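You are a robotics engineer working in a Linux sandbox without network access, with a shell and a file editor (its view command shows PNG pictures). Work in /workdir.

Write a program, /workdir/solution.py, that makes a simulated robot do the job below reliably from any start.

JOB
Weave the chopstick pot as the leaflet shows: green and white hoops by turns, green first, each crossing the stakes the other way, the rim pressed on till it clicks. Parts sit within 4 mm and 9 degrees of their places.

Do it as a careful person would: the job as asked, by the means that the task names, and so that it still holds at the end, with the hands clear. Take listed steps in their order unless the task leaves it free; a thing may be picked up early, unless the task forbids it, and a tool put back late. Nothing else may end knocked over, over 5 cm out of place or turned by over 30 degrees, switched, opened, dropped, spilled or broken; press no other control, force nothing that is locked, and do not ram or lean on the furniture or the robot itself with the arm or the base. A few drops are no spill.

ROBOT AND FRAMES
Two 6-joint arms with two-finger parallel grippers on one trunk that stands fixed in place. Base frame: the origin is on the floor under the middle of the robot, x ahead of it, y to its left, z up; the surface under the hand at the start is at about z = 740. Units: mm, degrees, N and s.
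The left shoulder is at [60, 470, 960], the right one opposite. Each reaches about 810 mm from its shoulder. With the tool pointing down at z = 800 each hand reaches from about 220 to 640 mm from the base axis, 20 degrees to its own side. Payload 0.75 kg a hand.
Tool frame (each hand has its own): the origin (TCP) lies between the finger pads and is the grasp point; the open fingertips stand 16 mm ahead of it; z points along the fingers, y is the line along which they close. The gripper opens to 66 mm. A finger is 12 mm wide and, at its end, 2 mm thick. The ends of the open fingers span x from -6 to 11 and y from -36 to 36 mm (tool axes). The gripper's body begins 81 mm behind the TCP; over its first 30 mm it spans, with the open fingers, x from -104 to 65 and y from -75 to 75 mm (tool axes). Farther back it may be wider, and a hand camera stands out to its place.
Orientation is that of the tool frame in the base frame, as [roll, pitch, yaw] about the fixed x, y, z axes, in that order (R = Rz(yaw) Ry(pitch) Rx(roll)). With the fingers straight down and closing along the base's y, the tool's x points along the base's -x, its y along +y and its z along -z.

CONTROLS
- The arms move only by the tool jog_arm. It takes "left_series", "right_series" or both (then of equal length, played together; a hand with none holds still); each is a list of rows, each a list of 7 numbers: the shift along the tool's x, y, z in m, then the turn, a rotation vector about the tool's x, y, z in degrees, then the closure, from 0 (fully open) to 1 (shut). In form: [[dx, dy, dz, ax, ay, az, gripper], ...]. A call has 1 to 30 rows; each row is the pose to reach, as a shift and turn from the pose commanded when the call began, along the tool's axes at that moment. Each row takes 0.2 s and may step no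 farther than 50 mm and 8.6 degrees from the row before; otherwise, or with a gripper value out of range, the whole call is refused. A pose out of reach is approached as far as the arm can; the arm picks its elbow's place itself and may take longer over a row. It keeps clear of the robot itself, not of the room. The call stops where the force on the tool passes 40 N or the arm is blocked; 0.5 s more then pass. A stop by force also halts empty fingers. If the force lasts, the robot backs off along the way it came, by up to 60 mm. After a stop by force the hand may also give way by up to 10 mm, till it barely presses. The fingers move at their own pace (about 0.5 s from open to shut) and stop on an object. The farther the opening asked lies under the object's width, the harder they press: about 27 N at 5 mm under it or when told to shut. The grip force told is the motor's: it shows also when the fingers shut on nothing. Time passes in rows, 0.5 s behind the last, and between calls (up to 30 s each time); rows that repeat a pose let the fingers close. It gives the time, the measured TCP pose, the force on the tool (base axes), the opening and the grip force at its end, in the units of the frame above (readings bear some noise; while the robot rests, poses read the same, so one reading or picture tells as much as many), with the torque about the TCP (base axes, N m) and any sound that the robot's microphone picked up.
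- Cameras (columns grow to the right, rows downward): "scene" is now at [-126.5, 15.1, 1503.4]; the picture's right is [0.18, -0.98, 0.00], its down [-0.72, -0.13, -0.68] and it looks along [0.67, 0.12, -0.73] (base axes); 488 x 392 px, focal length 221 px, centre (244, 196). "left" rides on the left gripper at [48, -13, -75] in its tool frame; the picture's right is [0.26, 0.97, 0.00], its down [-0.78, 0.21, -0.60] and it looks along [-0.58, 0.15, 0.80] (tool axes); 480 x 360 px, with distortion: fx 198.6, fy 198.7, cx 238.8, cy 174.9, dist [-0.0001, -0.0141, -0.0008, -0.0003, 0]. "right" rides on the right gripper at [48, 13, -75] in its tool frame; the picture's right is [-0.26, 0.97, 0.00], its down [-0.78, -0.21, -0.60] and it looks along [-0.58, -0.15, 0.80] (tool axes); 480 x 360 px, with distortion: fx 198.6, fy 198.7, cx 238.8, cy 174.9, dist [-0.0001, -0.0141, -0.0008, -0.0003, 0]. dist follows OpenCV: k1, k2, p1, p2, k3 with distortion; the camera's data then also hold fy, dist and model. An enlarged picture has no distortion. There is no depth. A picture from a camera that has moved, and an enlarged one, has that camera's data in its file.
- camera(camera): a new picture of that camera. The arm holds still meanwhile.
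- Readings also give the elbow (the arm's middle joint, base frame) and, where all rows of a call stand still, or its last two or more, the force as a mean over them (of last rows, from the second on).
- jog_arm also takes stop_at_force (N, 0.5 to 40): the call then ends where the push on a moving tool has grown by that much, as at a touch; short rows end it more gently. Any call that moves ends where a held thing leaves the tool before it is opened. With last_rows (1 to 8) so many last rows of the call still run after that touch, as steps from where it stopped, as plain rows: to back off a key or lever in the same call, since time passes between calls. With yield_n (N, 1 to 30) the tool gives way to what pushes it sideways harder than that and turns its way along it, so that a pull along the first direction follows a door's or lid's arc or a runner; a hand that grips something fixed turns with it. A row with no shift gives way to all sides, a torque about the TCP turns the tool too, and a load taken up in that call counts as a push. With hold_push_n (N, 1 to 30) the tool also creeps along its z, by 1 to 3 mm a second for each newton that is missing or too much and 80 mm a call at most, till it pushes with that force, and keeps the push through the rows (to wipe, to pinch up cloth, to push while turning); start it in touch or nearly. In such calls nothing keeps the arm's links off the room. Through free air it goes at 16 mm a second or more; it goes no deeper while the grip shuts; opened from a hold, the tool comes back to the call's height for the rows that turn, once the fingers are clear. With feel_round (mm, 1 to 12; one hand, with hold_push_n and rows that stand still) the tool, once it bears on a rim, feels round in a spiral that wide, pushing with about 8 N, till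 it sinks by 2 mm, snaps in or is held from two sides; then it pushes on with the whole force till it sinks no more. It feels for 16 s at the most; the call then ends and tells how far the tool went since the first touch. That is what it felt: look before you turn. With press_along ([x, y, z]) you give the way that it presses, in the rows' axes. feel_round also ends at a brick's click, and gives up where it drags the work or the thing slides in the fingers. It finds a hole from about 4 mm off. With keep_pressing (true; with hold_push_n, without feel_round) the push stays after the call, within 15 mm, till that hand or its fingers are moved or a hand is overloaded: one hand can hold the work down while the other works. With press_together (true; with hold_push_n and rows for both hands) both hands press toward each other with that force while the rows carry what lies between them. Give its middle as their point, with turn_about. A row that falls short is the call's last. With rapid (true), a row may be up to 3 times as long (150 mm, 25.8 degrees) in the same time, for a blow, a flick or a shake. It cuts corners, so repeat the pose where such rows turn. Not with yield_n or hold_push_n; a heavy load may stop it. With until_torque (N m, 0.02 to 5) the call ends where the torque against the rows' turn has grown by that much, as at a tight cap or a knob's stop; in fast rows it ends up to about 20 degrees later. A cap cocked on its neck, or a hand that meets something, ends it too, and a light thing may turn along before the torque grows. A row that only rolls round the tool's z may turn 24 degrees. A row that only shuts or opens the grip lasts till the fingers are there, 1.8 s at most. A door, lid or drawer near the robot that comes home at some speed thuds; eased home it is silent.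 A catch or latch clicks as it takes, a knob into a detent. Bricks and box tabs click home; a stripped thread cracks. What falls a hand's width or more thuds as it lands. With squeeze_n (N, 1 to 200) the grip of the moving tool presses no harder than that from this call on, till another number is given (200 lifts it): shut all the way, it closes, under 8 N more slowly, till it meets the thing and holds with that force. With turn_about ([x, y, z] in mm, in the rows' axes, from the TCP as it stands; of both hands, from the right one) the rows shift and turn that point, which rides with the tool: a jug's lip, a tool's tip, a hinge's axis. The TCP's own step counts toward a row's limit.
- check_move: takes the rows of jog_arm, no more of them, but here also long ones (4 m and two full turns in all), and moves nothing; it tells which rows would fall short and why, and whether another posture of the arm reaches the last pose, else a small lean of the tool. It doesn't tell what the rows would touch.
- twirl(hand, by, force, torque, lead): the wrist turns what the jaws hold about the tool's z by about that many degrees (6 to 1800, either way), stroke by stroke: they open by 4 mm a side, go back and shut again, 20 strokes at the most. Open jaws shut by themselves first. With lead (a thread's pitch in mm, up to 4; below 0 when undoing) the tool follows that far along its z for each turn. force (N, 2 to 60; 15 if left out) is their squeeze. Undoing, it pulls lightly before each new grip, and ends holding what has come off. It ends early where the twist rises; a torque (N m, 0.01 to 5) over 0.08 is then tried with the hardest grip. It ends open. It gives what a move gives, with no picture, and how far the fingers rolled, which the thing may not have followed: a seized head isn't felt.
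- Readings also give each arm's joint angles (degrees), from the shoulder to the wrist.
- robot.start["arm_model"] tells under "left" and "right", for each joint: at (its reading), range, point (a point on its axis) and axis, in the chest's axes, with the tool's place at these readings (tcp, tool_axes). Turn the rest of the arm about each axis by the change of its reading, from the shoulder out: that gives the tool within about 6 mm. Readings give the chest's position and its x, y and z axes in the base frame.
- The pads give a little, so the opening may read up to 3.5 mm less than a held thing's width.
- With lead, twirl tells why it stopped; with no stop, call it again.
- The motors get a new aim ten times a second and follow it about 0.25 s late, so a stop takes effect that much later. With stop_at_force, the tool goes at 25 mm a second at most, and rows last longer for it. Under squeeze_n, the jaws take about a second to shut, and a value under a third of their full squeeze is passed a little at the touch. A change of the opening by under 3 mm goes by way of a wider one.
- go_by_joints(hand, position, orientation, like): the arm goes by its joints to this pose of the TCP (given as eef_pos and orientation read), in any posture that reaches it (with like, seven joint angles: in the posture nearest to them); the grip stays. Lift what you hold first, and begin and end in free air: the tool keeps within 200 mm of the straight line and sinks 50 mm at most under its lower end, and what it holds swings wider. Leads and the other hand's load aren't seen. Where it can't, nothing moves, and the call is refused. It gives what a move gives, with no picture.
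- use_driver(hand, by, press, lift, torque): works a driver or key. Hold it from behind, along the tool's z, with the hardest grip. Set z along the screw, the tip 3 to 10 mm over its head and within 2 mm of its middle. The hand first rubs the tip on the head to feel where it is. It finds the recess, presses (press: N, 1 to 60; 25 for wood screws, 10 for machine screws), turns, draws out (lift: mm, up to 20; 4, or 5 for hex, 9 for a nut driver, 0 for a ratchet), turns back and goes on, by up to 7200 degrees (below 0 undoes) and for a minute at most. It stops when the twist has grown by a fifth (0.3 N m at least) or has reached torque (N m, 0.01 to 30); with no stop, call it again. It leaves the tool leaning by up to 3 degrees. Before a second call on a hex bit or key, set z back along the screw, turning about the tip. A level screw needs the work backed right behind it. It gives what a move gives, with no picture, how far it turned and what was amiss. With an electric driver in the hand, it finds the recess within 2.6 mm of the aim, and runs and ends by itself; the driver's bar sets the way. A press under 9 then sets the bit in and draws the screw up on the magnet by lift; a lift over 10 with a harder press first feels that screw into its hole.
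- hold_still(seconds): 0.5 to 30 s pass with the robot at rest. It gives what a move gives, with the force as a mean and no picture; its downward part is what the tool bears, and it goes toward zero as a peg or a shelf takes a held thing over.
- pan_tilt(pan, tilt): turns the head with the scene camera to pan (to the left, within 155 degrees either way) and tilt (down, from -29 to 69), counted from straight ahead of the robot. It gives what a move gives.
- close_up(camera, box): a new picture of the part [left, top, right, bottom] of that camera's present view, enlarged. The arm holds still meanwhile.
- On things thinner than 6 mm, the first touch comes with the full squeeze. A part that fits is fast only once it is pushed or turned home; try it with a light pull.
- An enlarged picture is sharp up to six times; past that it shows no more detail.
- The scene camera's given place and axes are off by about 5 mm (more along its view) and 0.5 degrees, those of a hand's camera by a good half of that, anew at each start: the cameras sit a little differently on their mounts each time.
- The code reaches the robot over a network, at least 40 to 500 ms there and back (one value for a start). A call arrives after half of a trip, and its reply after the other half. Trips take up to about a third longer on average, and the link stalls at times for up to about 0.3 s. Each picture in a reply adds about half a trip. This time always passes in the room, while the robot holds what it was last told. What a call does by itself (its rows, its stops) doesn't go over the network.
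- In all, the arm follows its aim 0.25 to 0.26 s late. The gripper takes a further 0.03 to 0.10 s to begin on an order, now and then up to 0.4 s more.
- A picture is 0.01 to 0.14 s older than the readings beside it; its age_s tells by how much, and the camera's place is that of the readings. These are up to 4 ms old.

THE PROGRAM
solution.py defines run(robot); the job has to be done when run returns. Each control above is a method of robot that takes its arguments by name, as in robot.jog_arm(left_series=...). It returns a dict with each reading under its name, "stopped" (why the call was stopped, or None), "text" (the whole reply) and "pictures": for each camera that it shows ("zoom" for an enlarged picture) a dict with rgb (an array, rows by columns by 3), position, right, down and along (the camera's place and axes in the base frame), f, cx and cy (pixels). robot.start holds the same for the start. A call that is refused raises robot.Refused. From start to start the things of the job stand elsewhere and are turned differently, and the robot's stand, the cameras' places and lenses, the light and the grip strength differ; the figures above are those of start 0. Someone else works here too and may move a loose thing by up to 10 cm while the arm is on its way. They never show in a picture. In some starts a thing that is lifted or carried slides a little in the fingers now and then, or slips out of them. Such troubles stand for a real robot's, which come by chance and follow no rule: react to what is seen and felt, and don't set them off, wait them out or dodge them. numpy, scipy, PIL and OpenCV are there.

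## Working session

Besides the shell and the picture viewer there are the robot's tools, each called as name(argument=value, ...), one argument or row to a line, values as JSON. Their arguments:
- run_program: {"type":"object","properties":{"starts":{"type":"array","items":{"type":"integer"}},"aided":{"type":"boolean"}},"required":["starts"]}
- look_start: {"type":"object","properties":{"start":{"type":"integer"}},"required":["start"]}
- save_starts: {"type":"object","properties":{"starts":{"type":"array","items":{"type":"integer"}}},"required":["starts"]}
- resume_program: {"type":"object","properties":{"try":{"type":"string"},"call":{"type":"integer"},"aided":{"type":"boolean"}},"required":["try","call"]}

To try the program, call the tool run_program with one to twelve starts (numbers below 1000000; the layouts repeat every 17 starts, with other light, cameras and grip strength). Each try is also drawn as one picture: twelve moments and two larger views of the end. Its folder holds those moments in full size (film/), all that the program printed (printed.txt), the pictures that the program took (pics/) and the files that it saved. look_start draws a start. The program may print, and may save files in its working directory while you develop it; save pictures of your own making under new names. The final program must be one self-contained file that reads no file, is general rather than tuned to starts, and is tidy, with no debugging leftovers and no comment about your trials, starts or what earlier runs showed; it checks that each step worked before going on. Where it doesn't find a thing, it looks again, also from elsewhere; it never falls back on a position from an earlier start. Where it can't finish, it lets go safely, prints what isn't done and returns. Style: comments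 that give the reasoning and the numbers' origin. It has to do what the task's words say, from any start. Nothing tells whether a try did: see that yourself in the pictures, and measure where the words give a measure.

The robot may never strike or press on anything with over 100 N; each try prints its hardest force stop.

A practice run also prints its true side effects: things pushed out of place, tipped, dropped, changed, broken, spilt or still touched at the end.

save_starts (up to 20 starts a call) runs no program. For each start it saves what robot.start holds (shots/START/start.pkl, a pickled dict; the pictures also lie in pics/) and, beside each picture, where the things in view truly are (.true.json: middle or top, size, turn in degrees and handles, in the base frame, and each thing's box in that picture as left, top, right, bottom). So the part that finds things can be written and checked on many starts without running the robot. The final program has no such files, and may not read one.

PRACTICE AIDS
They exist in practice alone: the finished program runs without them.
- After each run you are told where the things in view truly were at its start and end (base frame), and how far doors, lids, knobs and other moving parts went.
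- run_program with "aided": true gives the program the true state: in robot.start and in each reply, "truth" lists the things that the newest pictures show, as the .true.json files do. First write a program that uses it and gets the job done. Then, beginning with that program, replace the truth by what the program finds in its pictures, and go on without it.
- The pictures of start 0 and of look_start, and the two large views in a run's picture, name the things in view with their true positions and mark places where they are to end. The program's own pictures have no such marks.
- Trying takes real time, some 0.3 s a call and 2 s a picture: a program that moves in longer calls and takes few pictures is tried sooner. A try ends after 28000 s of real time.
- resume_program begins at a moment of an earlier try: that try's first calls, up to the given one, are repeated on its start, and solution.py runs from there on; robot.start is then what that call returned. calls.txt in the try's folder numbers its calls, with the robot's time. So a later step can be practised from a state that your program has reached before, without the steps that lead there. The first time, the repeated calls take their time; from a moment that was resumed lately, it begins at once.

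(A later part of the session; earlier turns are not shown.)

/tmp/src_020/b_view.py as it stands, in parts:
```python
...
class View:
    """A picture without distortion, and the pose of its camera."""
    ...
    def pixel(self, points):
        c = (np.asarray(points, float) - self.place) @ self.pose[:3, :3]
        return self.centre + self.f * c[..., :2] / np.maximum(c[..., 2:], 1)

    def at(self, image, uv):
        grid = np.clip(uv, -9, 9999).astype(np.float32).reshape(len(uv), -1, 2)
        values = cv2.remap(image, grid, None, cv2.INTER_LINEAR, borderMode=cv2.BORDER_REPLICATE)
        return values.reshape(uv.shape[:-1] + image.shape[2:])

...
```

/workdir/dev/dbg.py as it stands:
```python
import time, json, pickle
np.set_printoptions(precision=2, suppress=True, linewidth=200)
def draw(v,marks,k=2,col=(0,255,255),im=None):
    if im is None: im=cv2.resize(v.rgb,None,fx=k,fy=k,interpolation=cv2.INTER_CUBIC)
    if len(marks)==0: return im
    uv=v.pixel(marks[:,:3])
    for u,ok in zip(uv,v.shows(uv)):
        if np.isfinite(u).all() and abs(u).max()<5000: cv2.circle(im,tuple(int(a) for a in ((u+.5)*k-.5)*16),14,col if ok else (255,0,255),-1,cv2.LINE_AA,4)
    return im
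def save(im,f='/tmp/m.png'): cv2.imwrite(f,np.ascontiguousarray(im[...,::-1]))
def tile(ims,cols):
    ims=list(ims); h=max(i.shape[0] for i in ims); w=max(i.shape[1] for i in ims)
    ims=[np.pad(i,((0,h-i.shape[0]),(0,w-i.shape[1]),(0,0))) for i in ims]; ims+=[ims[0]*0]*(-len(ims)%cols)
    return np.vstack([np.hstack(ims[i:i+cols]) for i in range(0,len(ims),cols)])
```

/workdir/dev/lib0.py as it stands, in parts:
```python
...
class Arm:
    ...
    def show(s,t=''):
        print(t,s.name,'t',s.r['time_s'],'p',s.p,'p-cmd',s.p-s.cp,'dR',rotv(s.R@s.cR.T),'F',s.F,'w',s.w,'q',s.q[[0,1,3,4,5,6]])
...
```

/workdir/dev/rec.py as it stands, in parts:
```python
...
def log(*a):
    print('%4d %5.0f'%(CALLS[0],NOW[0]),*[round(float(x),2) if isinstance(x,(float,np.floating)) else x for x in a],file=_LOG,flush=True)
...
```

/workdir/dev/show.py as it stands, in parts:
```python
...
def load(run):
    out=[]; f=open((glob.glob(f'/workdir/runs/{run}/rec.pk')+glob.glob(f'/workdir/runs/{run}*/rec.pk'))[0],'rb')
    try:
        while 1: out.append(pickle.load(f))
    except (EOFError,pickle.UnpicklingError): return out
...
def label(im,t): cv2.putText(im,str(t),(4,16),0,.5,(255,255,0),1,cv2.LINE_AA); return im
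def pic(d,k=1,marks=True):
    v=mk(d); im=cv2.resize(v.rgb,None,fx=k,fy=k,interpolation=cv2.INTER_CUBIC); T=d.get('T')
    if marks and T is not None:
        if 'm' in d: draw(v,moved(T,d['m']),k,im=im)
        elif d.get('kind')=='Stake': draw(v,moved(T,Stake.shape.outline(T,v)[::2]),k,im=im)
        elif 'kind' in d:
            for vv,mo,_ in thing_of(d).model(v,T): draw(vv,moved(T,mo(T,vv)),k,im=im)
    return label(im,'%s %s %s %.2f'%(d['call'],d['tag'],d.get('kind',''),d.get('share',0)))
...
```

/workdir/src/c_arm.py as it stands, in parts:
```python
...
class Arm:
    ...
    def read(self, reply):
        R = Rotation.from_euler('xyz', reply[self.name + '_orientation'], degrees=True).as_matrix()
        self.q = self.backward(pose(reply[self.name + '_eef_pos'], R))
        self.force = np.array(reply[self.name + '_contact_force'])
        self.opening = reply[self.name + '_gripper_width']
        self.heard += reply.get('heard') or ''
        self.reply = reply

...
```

View /tmp/m.png

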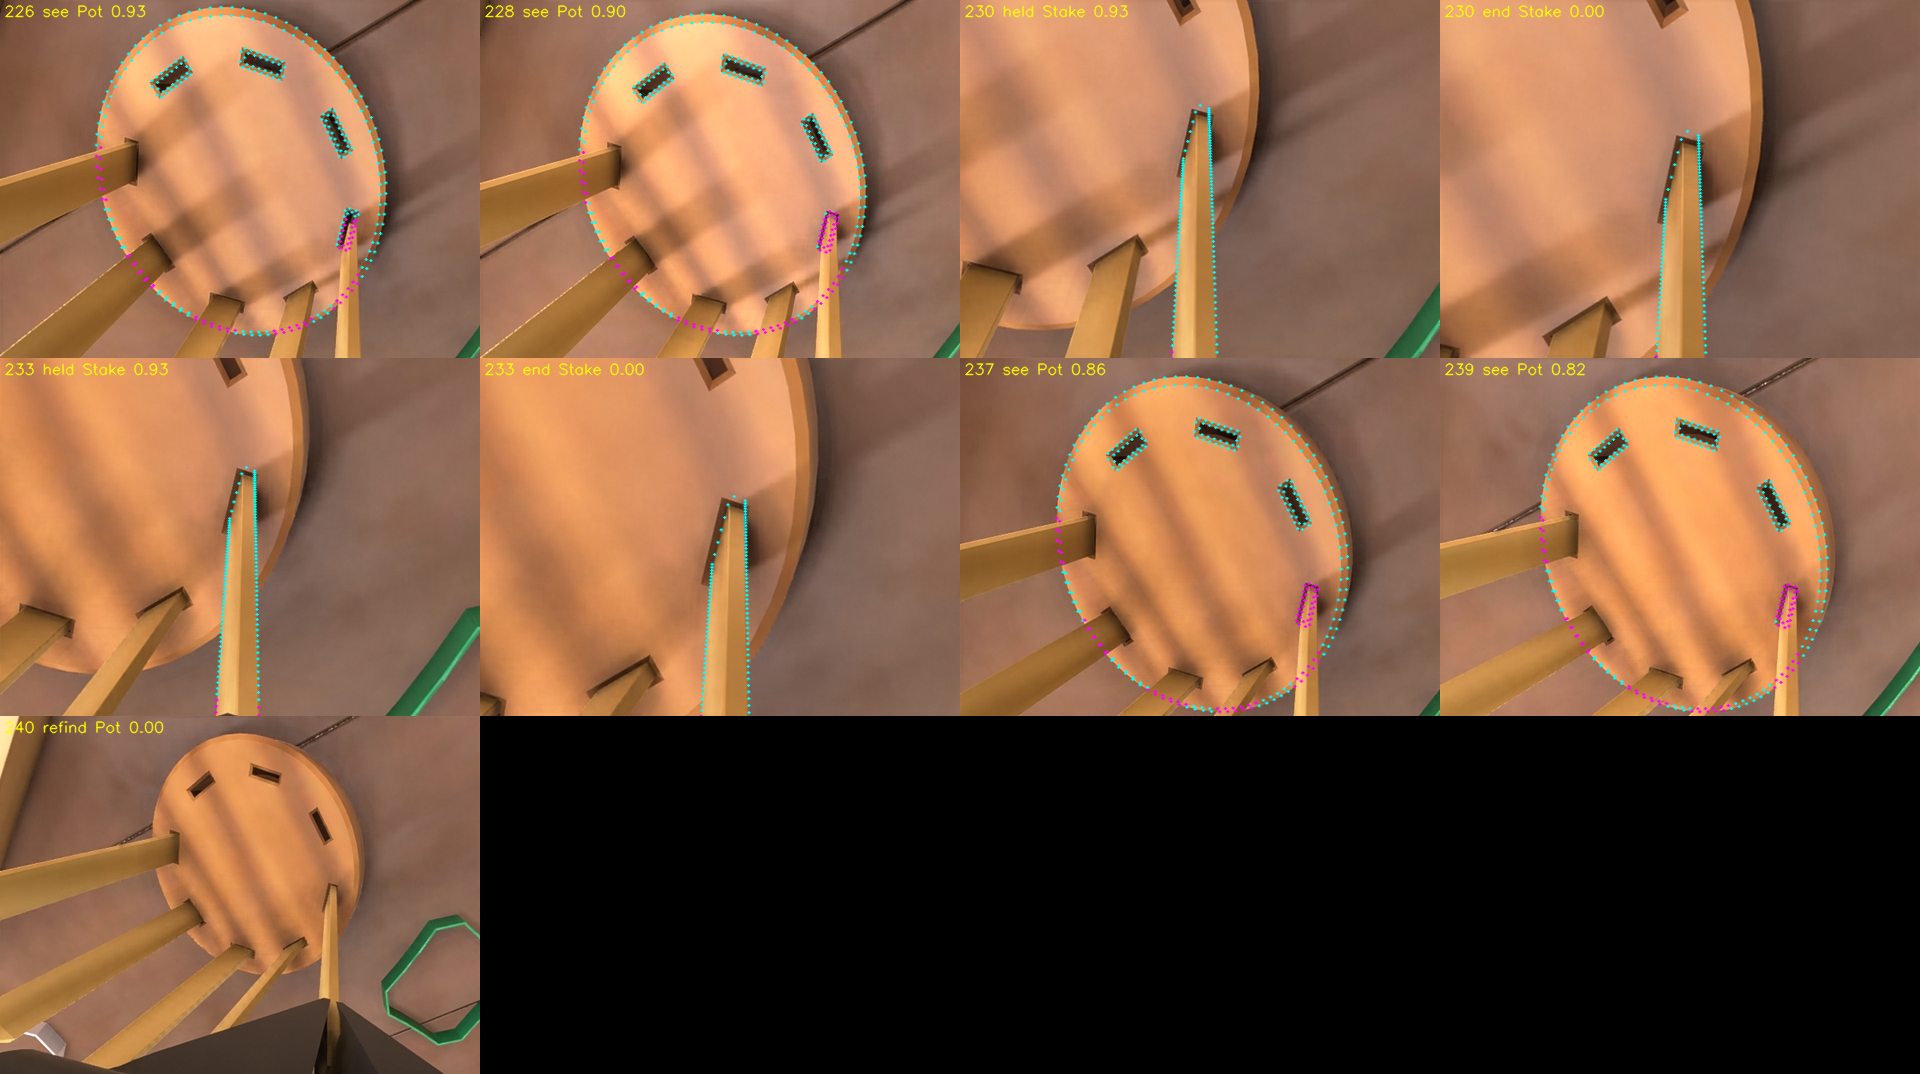

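```bash
cd /workdir; cat > dev/pecks.py <<'E'
import sys,re,glob,numpy as np
np.set_printoptions(precision=1,suppress=True,linewidth=200)
def vecs(l): return [np.array(v.split(),float) for v in re.findall(r'\[([^\]]*)\]',l)]
first=0;n=0;out=[];I=[];P=[]
for run in sorted(glob.glob('/workdir/runs/%s*'%sys.argv[1])):
    seq=[]
    for l in open(run+'/log.txt'):
        w=l.split()
        if len(w)<3: continue
        if w[2]=='sunk': seq.append('%s:s%.1f'%(w[0],vecs(l)[0][2]))
        if w[2]=='blocked': seq.append('b%.1f'%vecs(l)[0][2])
        if w[2]=='in': seq.append('in%.1f'%vecs(l)[0][2]); I.append(vecs(l)[0][2])
        if w[2]=='pressed' and w[3]=='18':
            P.append(vecs(l)[0][2]); n+=1
            if len(seq)==2: first+=1; out.append(float(seq[0].split('s')[1]))
            else: print(run[-9:],*seq)
            seq=[]
        if w[2]=='TROUBLE' and seq: print(run[-9:],*seq,'TROUBLE'); seq=[]
print(n,first,np.sort(out)[[0,len(out)//2,-3,-2,-1]],'in',np.percentile(I,[0,10,50,90,100]),'pressed',np.percentile(P,[0,10,50,90,100]))
E
python3 dev/pecks.py 021; grep -c "NOT SEEN" runs/021*/log.txt | tr '\n' ' '
```

```text
21_start1 153:s-0.1 b0.4 166:s-6.7 in-19.3
1_start12 175:s-0.2 b-0.0 194:s-5.1 in-20.8
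1_start12 227:s-2.3 b-6.8 TROUBLE
1_start12 346:s-0.1 b-0.1 370:s-8.7 in-18.8
1_start16 194:s1.4 b1.4 TROUBLE
21_start2 146:s-0.8 b-1.3 159:s-4.6 in-17.5
21_start2 267:s1.6 b1.6 290:s-6.9 in-18.8
21_start4 122:s-1.9 b-2.6 131:s-1.9 b-2.5 149:s-2.1 b-1.8 159:s-4.6 in-14.0
21_start4 239:s1.0 b1.3 252:s-3.1 in-18.5
21_start4 369:s-2.0 b-2.1 382:s-5.3 in-19.7
21_start5 105:s2.1 b2.3 122:s-10.7 in-15.5
21_start5 226:s-0.4 b-0.5 242:s-6.7 in-18.0
81 71 [-9.9 -6.  -3.7 -3.6 -3. ] in [-21.7 -20.8 -19.4 -17.4 -14. ] pressed [-25.1 -23.3 -22.3 -21.3 -19.6]
runs/021_start1/log.txt:0 runs/021_start10/log.txt:0 runs/021_start11/log.txt:0 runs/021_start12/log.txt:0 runs/021_start13/log.txt:0 runs/021_start16/log.txt:0 runs/021_start2/log.txt:0 runs/021_start4/log.txt:0 runs/021_start5/log.txt:0 runs/021_start6/log.txt:0 runs/021_start8/log.txt:0 runs/021_start9/log.txt:0 
```

```bash
cd /workdir; for x in "5 414 440" "12 448 470"; do set -- $x; awk -v a=$2 -v b=$3 '$1>=a && $1<=b' runs/021_start$1/log.txt | grep -v "trim\|rise" | cut -c1-140 | sed 's/ \[[^]]*\]$//' | head -24; echo; done; python3 - <<'E'
exec(open('/workdir/dev/show.py').read().split("if __name__")[0])
ims=[]
for run,a,b in (('021_start5',414,432),('021_start12',450,469)):
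    ims+=[pic(d) for d in load(run) if d['tag'] in('see','held','refind') and a<=d['call']<=b][:6]
save(tile(ims,4))
E
```

```text
 415   833     see left white hoop [ 457.91 -109.78  754.99    0.7    -0.98   76.87] moved [ 0.6   1.32 -0.14 -1.43 -1.37  0.15] 0.7 [ 0.19 
 420   846   at
 423   849     held white hoop [ -1.14   3.42   4.49 -12.95  -6.56   2.6 ] 0.18 0.1
 423   849 TROUBLE the white hoop is not seen in the fingers
 425   858 --- step
 425   858 lay down
 430   871   down [-1.48  0.75 -0.59 -0.22 -0.24 -0.13]
 434   874 TROUBLE the white hoop is not where it was
 436   881 --- step
 438   884     see left foot [529.99 292.25 766.78   0.03   0.33  -1.46] moved [-1.26  0.3   3.54 -0.07  0.26 -0.66] 0.77 [ 0.1   0.67 -0.38
 438   884     see left rack [447.87 130.66 770.8   -1.11  -1.91  89.63] moved [ 8.69 -2.09  2.56 -1.91 -0.33 -0.27] 0.99 [ 0.15  0.56 -0.45
 440   894     see left green hoop [332.61 178.86 756.76  -0.73   3.66  52.41] moved False 0.84
 440   894     see left green hoop [363.97 288.13 756.94   0.27   3.01   2.45] moved False 0.81

 449   834     see left white hoop [ 350.82 -107.91  754.54    0.8     0.55   38.81] moved [-0.21  0.03 -0.73 -0.27  0.24 -0.36] 0.79 [ 0.2 
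 454   844   at
 457   848     held white hoop [-4.95  4.94 -4.72  9.52 -2.07 -6.47] 0.16 0.0
 457   848 TROUBLE the white hoop is not seen in the fingers
 459   856 --- step
 459   856 lay down
 464   868   down [ 1.29 -0.87  0.31  0.31  0.44  0.01]
 468   871 TROUBLE the white hoop is not where it was
 470   877 --- step
```

View /tmp/m.png

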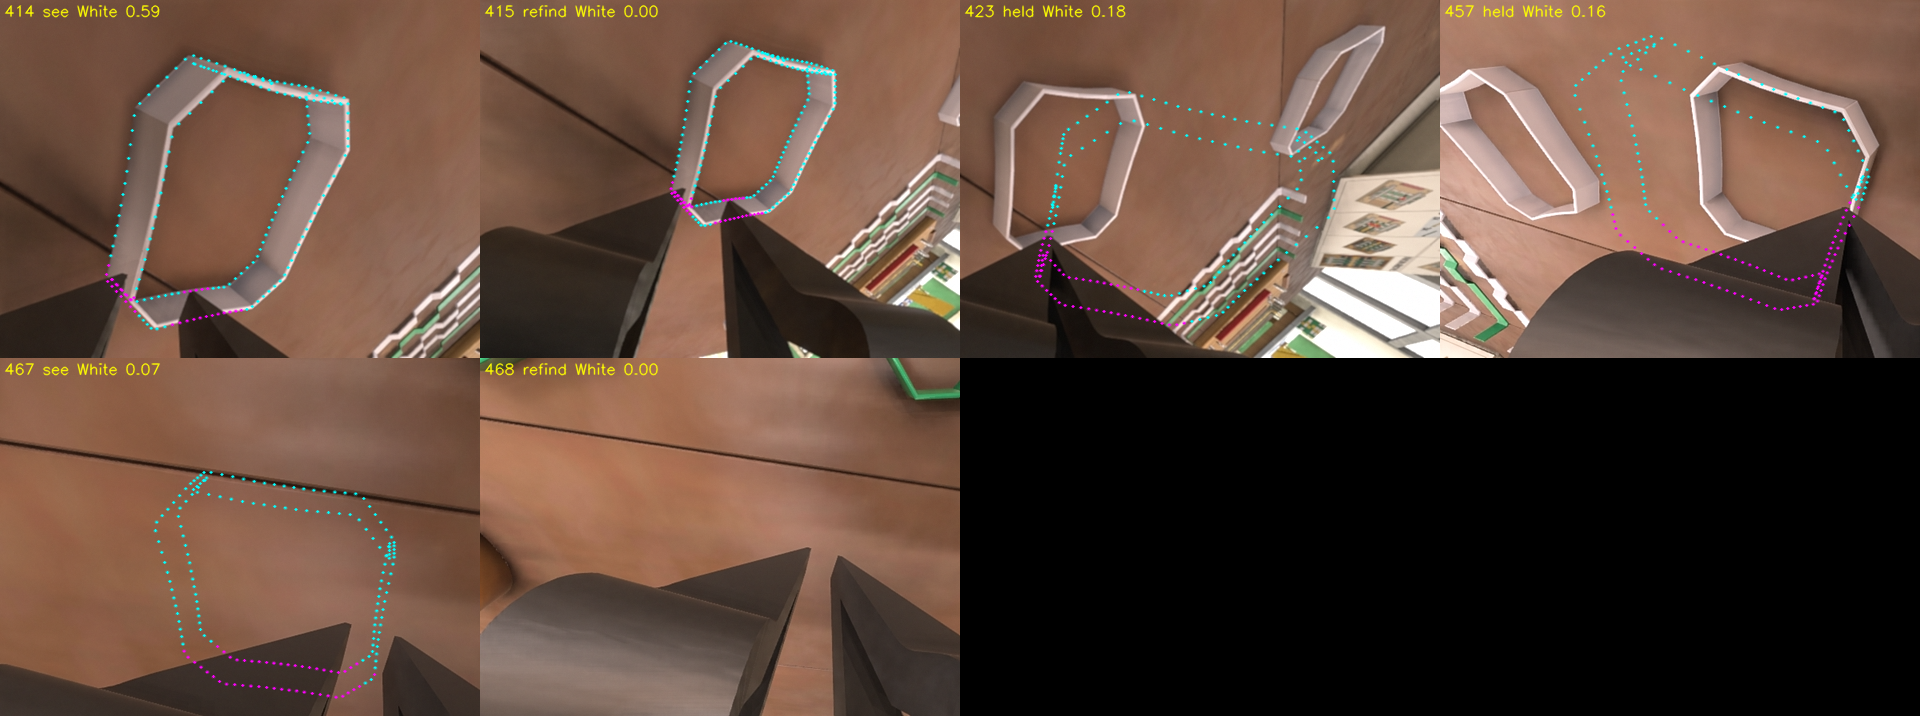

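```bash
cd /workdir; for s in 1 2 4 5 6 9 10 11 12 13; do awk -v s=$s '/ take .* hoop/{t=$0; sub(/ +[0-9]+ take /," ",t); f=1} f&&/   at /{a=$0; sub(/.* at /,"",a)} f&&/held .* hoop/{h=$0; sub(/.*hoop /,"",h); print s, t, "at", substr(a,1,19), "held", h; f=0}' runs/021_start$s/log.txt; done | sed 's/  */ /g; s/ hoop//; s/\[ /[/g' | awk '$8>=8' | cut -c1-190
```

```text
1 307 green left False lean 0.0 [10.72 32.81 114.35 -1.97 30.5 10.06] at [-0.07 0.59 -0.29 held [2.15 1.32 -0.66 -4.43 4.45 -0.14] 0.8 0.3
1 338 white left False lean 34.0 [-69.78 65.52 56.06 12.18 23.45 -109.54] at [-0.3 0.17 -0.21 held [0.38 -0.46 -1.33 -1.12 -1.83 0.48] 0.82 0.5
1 366 green left False lean 0.0 [-5.79 51.67 76.3 -2.21 49.87 36.06] at [0.96 0.15 1.07 held [0.32 -0.34 0.5 -0.47 0.14 0.2 ] 0.85 0.3
1 397 white right True lean 0.0 [34.24 62.2 54.92 0.88 64.03 -3.68] at [-0.26 -1.2 -2.26 held [-0.3 0.6 1. -1.55 1.77 -0.04] 0.71 0.4
1 415 white left False lean 19.64 [-65.26 66.53 48.89 18.07 51.61 4.47] at [0.68 -0.74 1.12 held [-0.61 -0.2 0.12 1.53 -0.69 0.13] 0.9 0.2
1 458 green left False lean 0.0 [-26.3 34.83 110.45 -2.04 32.52 41.54] at [-0.58 0.42 0.44 held [0.32 -1.27 -2.34 3.47 3.66 0.2 ] 0.68 0.2
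2 484 green left False lean 0.0 [-13.67 65.32 48.9 0.54 64.44 -0.34] at [2.5 -0.21 3.19 held [0.3 -0.16 0.29 0.07 0.5 0.08] 0.98 0.2
2 527 white left False lean 15.0 [-66.73 62.73 55.62 7.01 46.58 -24.11] at [0.08 0.16 0.62 held [-1.45 1.32 3.82 -2.62 -0.03 -1.49] 0.8 0.9
4 424 green left False lean 0.0 [-3.9 22.08 136.7 -2.79 20.27 -6.11] at [0.39 0.36 -0.65 held [-0.18 0.06 0.25 -0.05 -0.34 -0.21] 0.89 0.2
4 456 white left False lean 0.0 [-61.57 65.64 48.29 -2.91 64.76 84.61] at [-0.25 -0.73 3.13 held [-0.26 0.57 0.4 0.92 -0.55 0.12] 0.78 0.5
4 495 green left False lean 0.0 [-21.27 56.44 66.85 -2.75 55.69 11.58] at [0.19 0.51 1.1 held [0.03 0.17 1.02 -0.52 0.12 -0.05] 1.0 0.1
4 541 green left False lean 0.0 [-14.64 34.89 110.24 -4.38 34.29 8.38] at [-0.22 -1.35 0.76 held [-0.6 0.6 1.07 -0.07 0.16 -0.07] 0.94 0.2
4 573 green left False lean 0.0 [-6.68 34.99 110. -4.13 34.55 7.62] at [0.33 0.3 0.24 held [-0.06 0.14 0.92 -0.03 0.1 -0.11] 0.91 0.0
4 618 green left False lean 0.0 [-14.83 34.76 110.4 -4.13 34.17 7.96] at [0.15 -1.46 0.66 held [-0.2 0.36 0.72 0.03 0.44 -0.03] 0.96 0.5
4 648 white right True lean 0.0 [54.5 38.69 102.21 -2.83 39.93 -1.96] at [-1.8 -0.23 -0.89 held [0.11 0.53 1.31 -1.19 -1.48 -0.11] 0.77 0.6
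4 668 white left False lean 8.0 [-59.84 65.9 48.16 -4.89 56.57 16.33] at [1. -0.18 1.08 held [-0. -0.32 -0.55 -0.35 0.91 -0.03] 0.95 0.3
4 697 green left False lean 0.0 [-7.95 56.51 66.71 -2.81 55.8 30.03] at [-0.52 0.02 -1.11 held [0.33 -0.18 1.28 -0.04 0.24 -0.04] 0.91 0.3
5 37 green left True lean 0.0 [-6.47 55.6 68.53 -1.59 56.98 19.9 ] at [-0.24 0.91 -1.11 held [-0.36 -0.46 -1.29 0.1 0.93 0.11] 0.89 0.2
5 331 green left False lean 0.0 [8.77 49.33 81.04 -1.58 50.63 6.94] at [-0.84 0.35 -0.32 held [0.16 0.01 -0.2 -0.48 -0.43 0.04] 0.84 0.3
5 355 white left False lean 0.0 [-57.93 56.1 67.49 -1.49 57.53 -37.28] at [0.39 -0.06 1.79 held [-0.08 -0.04 -0.37 0.16 -0.73 0.1 ] 0.77 0.1
5 381 green left False lean 0.0 [-8.74 23.93 132.83 -1.46 24.52 -39.5 ] at [1.13 1.32 0.39 held [0.08 -0.19 -0.51 -0.54 0.54 -0.14] 0.89 0.1
5 409 white left False lean 34.0 [-57.05 64.6 57.9 -10.72 25. 104.98] at [-0.13 -1.48 1.32 held [-1.14 3.42 4.49 -12.95 -6.56 2.6 ] 0.18 0.1
5 443 white left False lean 34.0 [-58.59 65.3 56.63 -0.33 25.31 -90.84] at [0.34 2.03 0.69 held [-3.76 0.09 10.38 -11.04 -5.25 -4.45] 0.05 0.0
5 475 white left False lean 34.0 [-58.62 65.21 57.25 -0.61 25.12 -90.47] at [0.76 0.39 0.71 held [-3.71 0.65 9.02 -10.23 -3.8 -3.84] 0.04 0.1
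6 290 green left False lean 0.0 [-12.12 26.05 128.6 -1.56 24.61 3.52] at [-0.01 0.37 1.15 held [-0.04 -0.34 1.65 0.43 -0.11 -0.01] 0.91 0.1
6 320 white left False lean 18.0 [-58.17 66.67 48.16 -4.29 46.3 -81.84] at [-0.12 -3.47 -2.08 held [-0.24 0.21 -0.08 0.14 -0.4 0.42] 0.76 0.1
6 346 green left False lean 0.0 [-1.57 38.63 103.04 -1.48 37.44 -16.76] at [-0.5 -0.02 -0.12 held [0.27 -0.23 0.03 -0.96 0.63 0.04] 0.85 0.2
6 372 white right True lean 0.0 [50.28 35.43 107.37 -0.31 34.83 1.03] at [-0.42 -0.63 0.06 held [0.42 0.36 0.25 -0.88 -0.82 -0.58] 0.84 0.0
6 391 white left False lean 0.0 [-52.8 63.2 53.36 -2.52 62.44 -58.91] at [0.69 -0.54 -0.11 held [0.09 0.1 -0.48 0.15 0.48 0.43] 0.82 0.0
6 426 green left False lean 0.0 [-41.19 57.71 64.48 -1.43 56.97 63.75] at [0.67 -0.92 0.51 held [0.39 -1.21 -1.49 2.71 3.26 0.25] 0.64 0.1
9 61 green left True lean 0.0 [-36.12 54.14 71.94 2.43 54.04 -12.46] at [-1.03 0.91 -0.66 held [-0.12 -0.07 -0.07 -0.69 0.15 -0.08] 0.89 0.2
10 295 green left False lean 0.0 [6.29 50.25 79.64 -0.94 50.63 9.7 ] at [-0.42 0.48 0.9 held [-0.11 -0.06 0.97 -0.46 0.15 0.25] 0.91 0.4
10 324 white left False lean 18.0 [-54.86 66.99 47.77 4.22 48.23 -108.48] at [0.06 -0.06 0. held [0.13 -0.18 -0.37 -1.36 0.77 0.22] 0.87 0.4
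10 351 green left False lean 0.0 [-19.56 25.13 130.68 -1.03 24.66 -18.46] at [1.42 0.74 0.78 held [0. -0.22 0.94 -0.07 0.56 0.18] 0.91 0.2
10 378 white left False lean 26.0 [-67.68 64.54 55.21 12.45 36.59 -120.19] at [-0.15 0.14 0.72 held [-0.94 0.33 -2.07 0.59 0.74 -0.11] 0.79 0.3
10 423 white left False lean 0.0 [5.75 42.34 95.4 -0.92 43.76 1.93] at [-0.29 -0.47 0.28 held [-0.71 -0.07 -1.44 -2.73 -4.85 0.1 ] 0.87 0.4
10 448 green left False lean 0.0 [-12.26 40.67 98.87 -1.08 40.77 -28.14] at [-0.28 0.21 -0.4 held [0.11 -0.36 -0.05 -0.45 0.9 0.18] 0.87 0.5
10 482 green left False lean 0.0 [-14.33 35.48 109.59 -2.29 36.01 -1.06] at [-0.14 -0.13 0.37 held [0.05 -0.11 1.24 -0.36 0.54 0.2 ] 0.93 0.3
10 520 green left False lean 0.0 [-8.32 37.76 104.78 -2.74 38.25 4.5 ] at [1.02 -0.6 0.99 held [-0.3 0.11 1.37 -0.27 0.52 0.17] 0.91 0.2
11 59 green left True lean 0.0 [-27.45 64.71 50. -2.07 65.96 17.07] at [0.09 -0.45 1.98 held [-0.32 0.4 1.56 -0.64 0.44 0.07] 0.96 0.1
11 90 green left True lean 30.0 [-20.67 43.79 100.71 -57.51 33.62 111.35] at [1.39 -1.15 1.22 held [-0.38 2.34 0.44 -0.83 1.65 -1.31] 0.7 0.4
12 414 green left False lean 0.0 [5.12 51.23 77.07 -4.96 52.71 8.02] at [-0.03 -0.18 0.54 held [0.26 0.06 1.14 -0.34 0.19 0.04] 0.99 0.2
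12 444 white left False lean 19.64 [-62.81 65.06 51.64 -11.68 45.38 -43.79] at [1.38 3.1 3.64 held [-4.95 4.94 -4.72 9.52 -2.07 -6.47] 0.16 0.0
12 479 white left False lean 19.64 [-62.92 65.61 50.94 -11.35 45.95 -44.61] at [0.02 1.53 0.43 held [-0.14 0.25 -1.83 -0.87 -0.08 -0.28] 0.77 0.2
12 513 green left False lean 0.0 [-20.21 29.23 121.67 -4.98 30.02 -32.59] at [0.09 -0.56 -0.56 held [0.03 -0.12 -0.31 -0.66 0.2 -0.22] 0.86 0.0
12 545 white right True lean 10.0 [36.49 66.51 46.63 10.8 62.34 34.56] at [-0.33 -1. 0.04 held [0.2 -0.23 -0.01 -0.73 0.69 0.23] 0.85 0.1
12 563 white left False lean 10.0 [-61.64 64.23 51.65 -9.04 55.45 -59.8 ] at [-0.38 -1.51 -0.24 held [-0.27 0.31 -0.2 0.59 -0.54 0.11] 0.81 0.0
12 595 green left False lean 0.0 [6.68 24.99 130.42 -4.97 25.59 -41.15] at [-2.09 -2.35 -0.42 held [-0.88 -0.89 0.18 -0.08 -0.72 -0.22] 0.87 0.1
12 632 white right True lean 0.0 [25.66 55.94 67.38 1.73 58.05 8.35] at [0.2 -1.6 0.6 held [0.34 -0.23 0.77 -0.71 -0.29 0.15] 0.86 0.0
12 649 white left False lean 10.0 [-61.64 64.63 50.91 -8.93 55.83 -59.92] at [0.1 -0.54 1.06 held [-0.3 0.32 -0.78 -0. -1.23 0.14] 0.82 0.1
13 281 green left False lean 0.0 [-41.47 29.29 121.64 3.59 26.85 6.54] at [-2.06 -0.17 -0.22 held [-0.76 0.42 -2.19 -1.16 0.75 -1.28] 0.79 0.6
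13 306 white left True lean 21.52 [-67.11 66.5 49.38 7.44 40.68 -66.16] at [0.37 1.05 1.54 held [0.41 0.07 -0.13 -1.12 -0.77 -0.14] 0.81 0.3
13 327 white left False lean 0.0 [-42.87 29.08 121.46 3.63 28.87 -37.13] at [-0.5 -0.76 0.31 held [0.15 -0.2 -0.97 0.57 -0.35 0.27] 0.8 0.4
13 357 green left False lean 0.0 [-26.27 54.85 69.91 3.5 53.17 14.78] at [-0.66 0.03 -0.5 held [0.25 -0.07 0.52 -0.64 -0. 0.15] 0.9 0.2
13 381 white right True lean 0.0 [35.5 60.74 58.41 1.62 61.56 -11.43] at [0.02 0.32 0.03 0.0 held [-0.32 0.08 2.5 -1.63 -1.31 0.23] 0.85 0.3
13 398 white left True lean 0.0 [-63.38 66.42 46.85 3.58 63.8 53.67] at [-0.65 0.77 0.78 held [-1.2 -0.82 2.01 0.05 0.6 -0.08] 0.82 0.2
13 419 white left False lean 0.0 [-41.88 28.63 122.92 3.39 25.4 -25.88] at [0.68 0.23 0.28 held [-0. 0.03 -0.93 -0.52 -0.47 0.28] 0.79 0.3
13 443 green left False lean 0.0 [-9.4 26.82 126.83 3.54 24.38 19.61] at [-0.32 -0.14 -0.53 held [-0.25 -0.15 -0.06 0.38 -0.57 -0.17] 0.85 0.3
```

```bash
cd /workdir; for s in 1 2 4 5 6 8 9 10 11 12 13 16; do grep '!!' runs/021_start$s/log.txt | cut -c1-260 | sed "s/^/$s /" ; done | grep -v "None \[\] {'heard': None}" | grep -v "thud" | head -30; grep -h -o "heard': '[^']*'" runs/021*/log.txt | sort | uniq -c
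```

```text
1  503  1112   !! left stopped in row 17 (left hand): the force on the tool passed its limit at 44 N (the readings are from after the stop); the commanded pose is now the measured one ['stops so far: 1, the hardest at 44 N', 'stopped in row 17 (left hand): the f
2  525  1054   !! left None ["left hand out of reach, approached as far as the arm can: row 4 (row 4: the arm would meet the robot's body; short by 6.0 mm and 0.0 degrees)"] {}
4  739  1552   !! left stopped in row 14 (left hand): the force on the tool passed its limit at 48 N (the readings are from after the stop); the commanded pose is now the measured one ['stops so far: 1, the hardest at 48 N', 'stopped in row 14 (left hand): the f
6  464   946   !! left stopped in row 14 (left hand): the force on the tool passed its limit at 42 N (the readings are from after the stop); the commanded pose is now the measured one ['stops so far: 1, the hardest at 42 N', 'stopped in row 14 (left hand): the f
12  707  1370   !! left stopped in row 17 (left hand): the force on the tool passed its limit at 40 N (the readings are from after the stop); the commanded pose is now the measured one ['stops so far: 1, the hardest at 40 N', 'stopped in row 17 (left hand): the f
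13  484   923   !! left stopped in row 14 (left hand): the force on the tool passed its limit at 40 N (the readings are from after the stop); the commanded pose is now the measured one ['stops so far: 1, the hardest at 40 N', 'stopped in row 14 (left hand): the f
     19 heard': 'thud'
```

```bash
cd /workdir; for x in "9 272 320" "11 378 388"; do set -- $x; awk -v a=$2 -v b=$3 '$1>=a && $1<=b' runs/021_start$1/log.txt | grep -v "trim\|rise\|hoop\|rim\|!!" | cut -c1-140 | sed 's/ \[[^]]*$//' | head -34; echo; done; python3 - <<'E'
exec(open('/workdir/dev/show.py').read().split("if __name__")[0])
ims=[]
for run,a,b in (('021_start9',279,280),('021_start9',286,295),('021_start9',316,318),('021_start11',385,386)):
    ims+=[pic(d) for d in load(run) if d['tag'] in('see','held','refind','top','over') and a<=d['call']<=b][:6]
save(tile(ims,4))
E
```

```text
 272   600    pressed 10 [ -1.07   0.86 -22.02] [0.  0.6 9.1]
 273   602    pressed 18 [ -0.54   0.47 -22.32] [ 4.8 -2.8 21.2]
 276   606     see left foot [446.85 159.34 766.12   0.49  -0.1   14.77] moved [-0.62  0.86 -0.    0.12 -0.04 -0.05] 0.86
 277   606     top [ 1.17 -6.45  0.01 -0.07 -0.16  0.08] 0.71
 277   606 --- step
 277   606 take stake 1 lean 24.0 18 [-58.95  51.05  53.87 -10.08  54.16  28.04]
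 279   611     see left rack [330.9   12.49 770.44   0.14  -0.14  96.13] moved [ 7.64  0.74  0.8  -0.37  0.04  0.11] 1.0
 280   611     top [ 2.01  1.44 -0.03 -0.07  0.04  0.49] 0.4
 280   611 TROUBLE a stake is not seen in the rack
 282   616 --- step
 284   619     see left foot [447.73 158.95 765.62   0.37   0.65  14.75] moved [ 0.43 -0.2  -1.39  0.07  0.84 -0.01] 0.77
 284   619     see left rack [330.04  68.35 776.18  -0.18  -3.34  95.75] moved [55.54 -5.02  6.02 -2.32 -1.65 -0.36] 0.97
 291   640 --- step
 291   640 take stake 1 lean 0.0 10 [-59.29  55.32  42.81   2.27  82.19 -67.45]
 295   654 TROUBLE the rack is not where it was
 297   660 --- step
 299   664     see left foot [447.47 159.51 766.11  -0.23   0.22  14.86] moved [-0.08  0.55  0.24 -0.21  0.24  0.1 ] 0.78
 299   664     see left rack [335.31  10.85 770.55   0.73  -0.3   96.03] moved [-57.61   0.87   0.79   0.25  -0.66   0.21] 1.0
 306   687 --- step
 306   687 take stake 1 lean 24.0 18 [-58.29  49.92  56.14 -10.56  52.97  29.13]
 309   700     see left rack [330.92  12.49 770.39   0.16   0.01  96.15] moved [ 1.73  3.98  0.7   0.06 -0.04  0.13] 1.0
 310   700     top [ 7.76  0.75  0.14  0.01  0.61 -0.6 ] 0.78
 313   707   at [ 0.17  0.19 -0.24 -0.07  0.2  -0.07]
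 315   711   lifted 10.0
 315   711 --- step
 315   711 plant 2 0
 318   716 TROUBLE the foot is not where it was
 318   716 Traceback (most recent call last):

 378   805    pressed 10 [ -2.62  -0.08 -21.94] [-9.   4.3  8.2]
 379   807    pressed 18 [ -2.6    0.44 -22.13] [ 7.5 -3.9 21.9]
 382   810     see left foot [494.54 236.59 766.03  -0.12   0.47  19.24] moved [-0.39  0.62 -0.17  0.02 -0.01  0.88] 0.95
 383   810     top [-0.2   0.53 -0.01 -0.34  0.03 -0.85] 0.98
 383   810 --- step
 383   810 take stake 2 lean 9.0 10 [-59.08  62.32  29.51   6.    86.5  -70.15]
 385   817     see left rack [372.49  30.56 770.07   0.35   0.46 103.3 ] moved [ 1.61  0.01 -0.15  0.01 -0.07 -0.01] 1.0
 386   817     top [ 6.26 -2.93  0.06 -0.13  0.06 -1.17] 0.37
 386   817 TROUBLE a stake is not seen in the rack
 388   822 --- step
```

View /tmp/m.png

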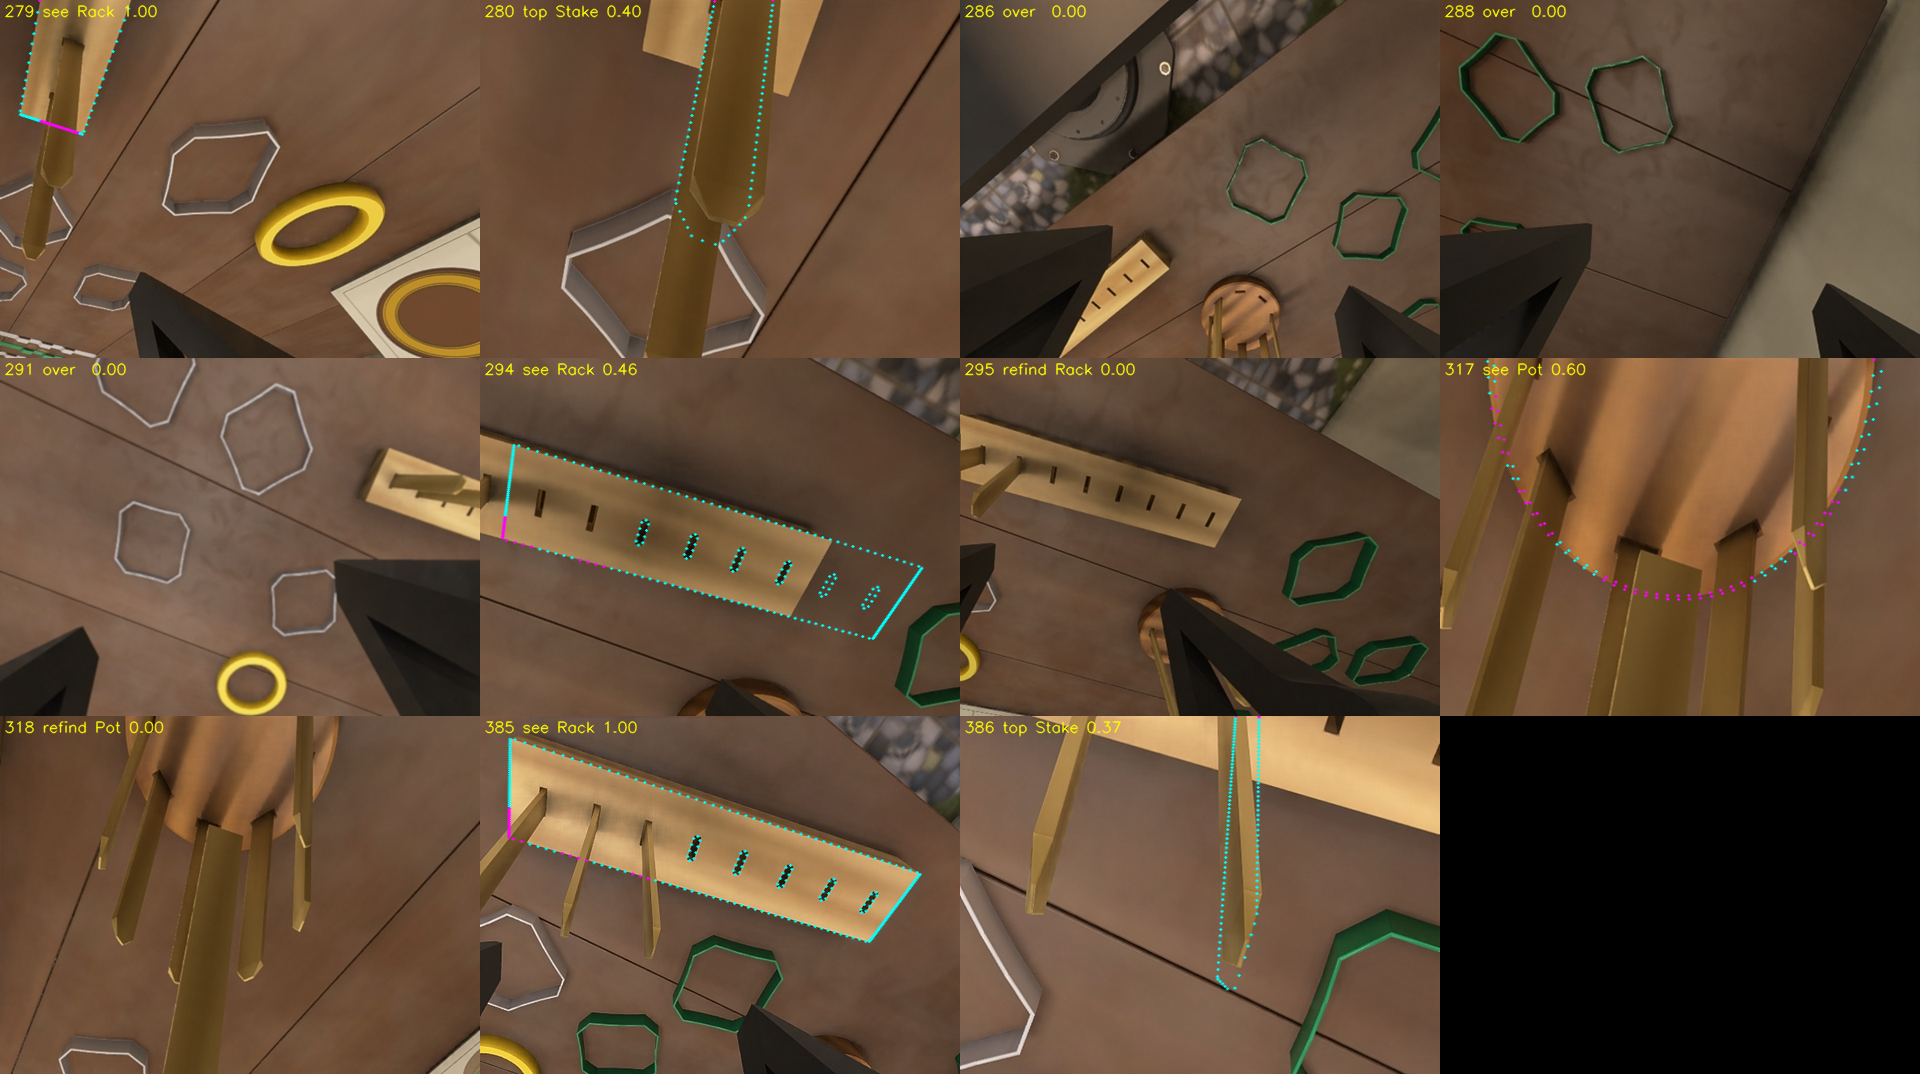

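```bash
cd /workdir; for s in 13 1; do grep -A0 "stops so far" runs/021_start$s/log.txt | cut -c250-700; done; tail -32 runs/021_start13/calls.txt | cut -c1-150 | head -30; python3 - <<'E'
exec(open('/workdir/dev/show.py').read().split("if __name__")[0])
R=load('021_start13')
for d in R:
    if d['call']>458 and d['tag']=='over': print(d['call'],d['arm'],d['spot'][:2,3],d['tool'][:3,3],d['q'])
save(tile([pic(d) for d in R if d['call']>458 and d['tag']=='over'][:12],4))
E
ls runs/021_start13/film
```

```text
and): the force on the tool passed its limit at 40 N (the readings are from after the stop); the commanded pose is now the measured one'] {}
and): the force on the tool passed its limit at 44 N (the readings are from after the stop); the commanded pose is now the measured one'] {}
453 865.5 s jog_arm
454 866.2 s jog_arm
455 866.3 s close_up
456 868.3 s jog_arm
457 868.4 s close_up
458 870.6 s close_up
459 871.4 s close_up
460 874.3 s jog_arm
461 875.1 s go_by_joints
462 877.2 s jog_arm
463 877.3 s close_up
464 886.2 s jog_arm
465 886.3 s close_up
466 890.8 s jog_arm
467 890.9 s close_up
468 893.8 s jog_arm
469 893.9 s close_up
470 897.9 s jog_arm
471 897.9 s close_up
472 901.1 s jog_arm
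473 901.1 s close_up
474 903.9 s jog_arm
475 903.9 s close_up
476 907.4 s jog_arm
477 907.4 s close_up
478 910.7 s jog_arm
479 910.7 s close_up
480 915.7 s jog_arm
481 915.8 s close_up
482 919.3 s jog_arm
463 left [480. 150.] [ 452.99  184.24 1091.95] [-35.85  42.27  27.17   3.23 109.12   2.98]
465 left [280. 230.] [ 277.51  249.25 1103.25] [-45.32   4.37  78.79   3.41  98.76   3.31]
467 left [430. 520.] [ 415.62  528.74 1094.24] [  9.38  14.97  68.08   3.6  100.32   2.79]
469 left [260. 560.] [ 243.19  561.7  1102.09] [ 26.51 -15.45  97.05   3.6  100.04   3.52]
471 left [600. 480.] [ 527.73  488.63 1085.27] [ 2.42 30.85 47.37  3.34 95.26  2.39]
473 left [600. 180.] [ 516.22  237.95 1078.73] [-26.58  37.21  38.96   2.71  92.05   2.56]
475 left [430.   0.] [ 376.62   87.96 1081.25] [-50.05  33.11  45.07   2.92  90.11   2.4 ]
477 left [200. 200.] [ 202.56  218.24 1100.57] [-60.41   0.77  83.13   3.46  98.56   3.35]
479 left [330.  60.] [ 315.66  102.94 1093.94] [-54.98  30.44  46.18   3.28 101.76   2.58]
481 left [430. 340.] [ 419.41  354.   1097.09] [-17.9   18.24  63.24   3.64 101.39   3.  ]
483 left [200. 400.] [ 190.48  414.91 1100.49] [-23.27 -27.18 104.78   3.77 104.28   4.45]
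00_0s.png
01_45s.png
02_74s.png
03_113s.png
04_160s.png
05_229s.png
06_283s.png
07_399s.png
08_560s.png
09_730s.png
10_810s.png
11_923s.png
```

View /tmp/m.png

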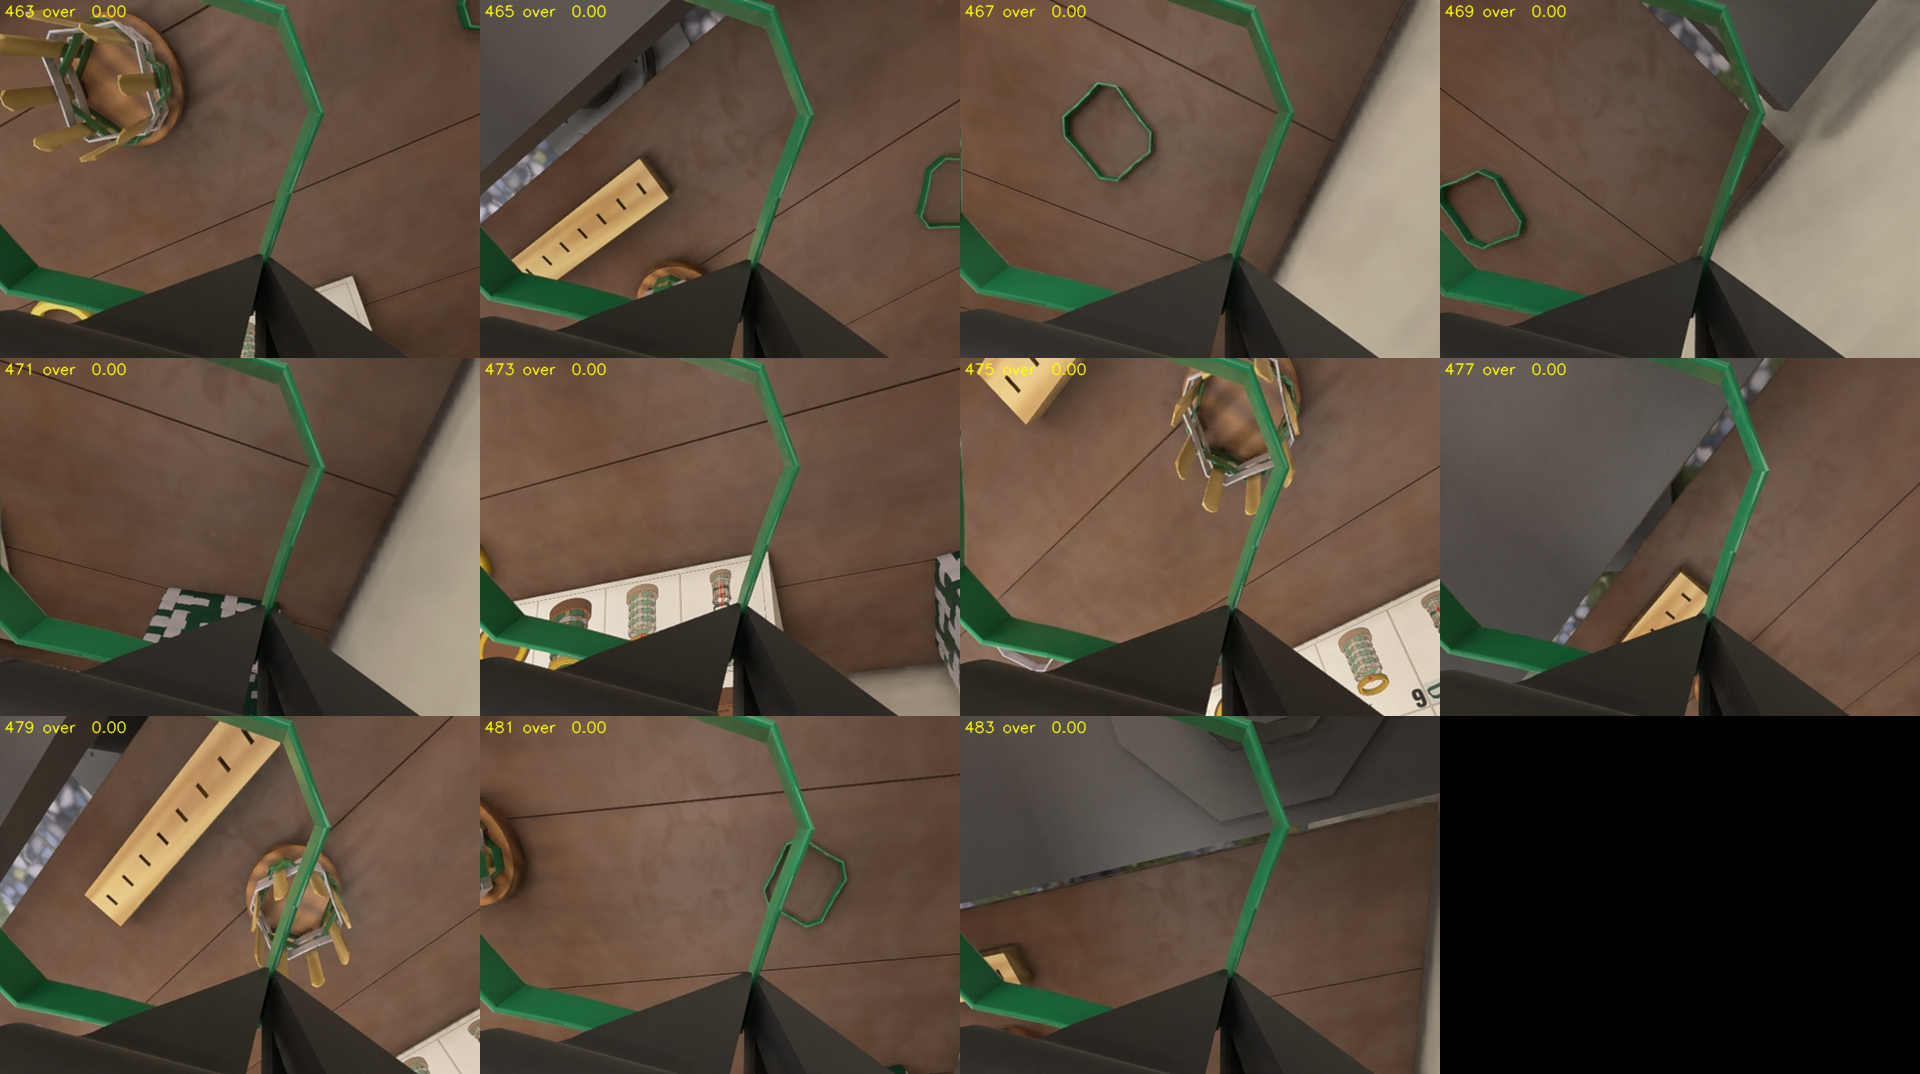

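```bash
cd /workdir; cat > /tmp/a.py <<'E'
exec(open('/workdir/dev/show.py').read().split("if __name__")[0])
import json
ims=[]
for s in range(17):
    st=pickle.load(open('/workdir/shots/%d/start.pkl'%s,'rb')); v=View(st['pictures']['scene'])
    xs=np.arange(1000,50,-4.); ys=np.arange(850,-850,-4.)
    P=np.stack(np.broadcast_arrays(xs[:,None],ys[None,:],740.),-1)
    im=v.at(v.rgb,v.pixel(P)).copy()
    for y in (700,600,500,-500,-600): im[::4,int((850-y)/4)]=(0,255,255)
    ims.append(label(im,s))
save(tile(ims,4))
E
python3 /tmp/a.py
```

```text
(no output)
```

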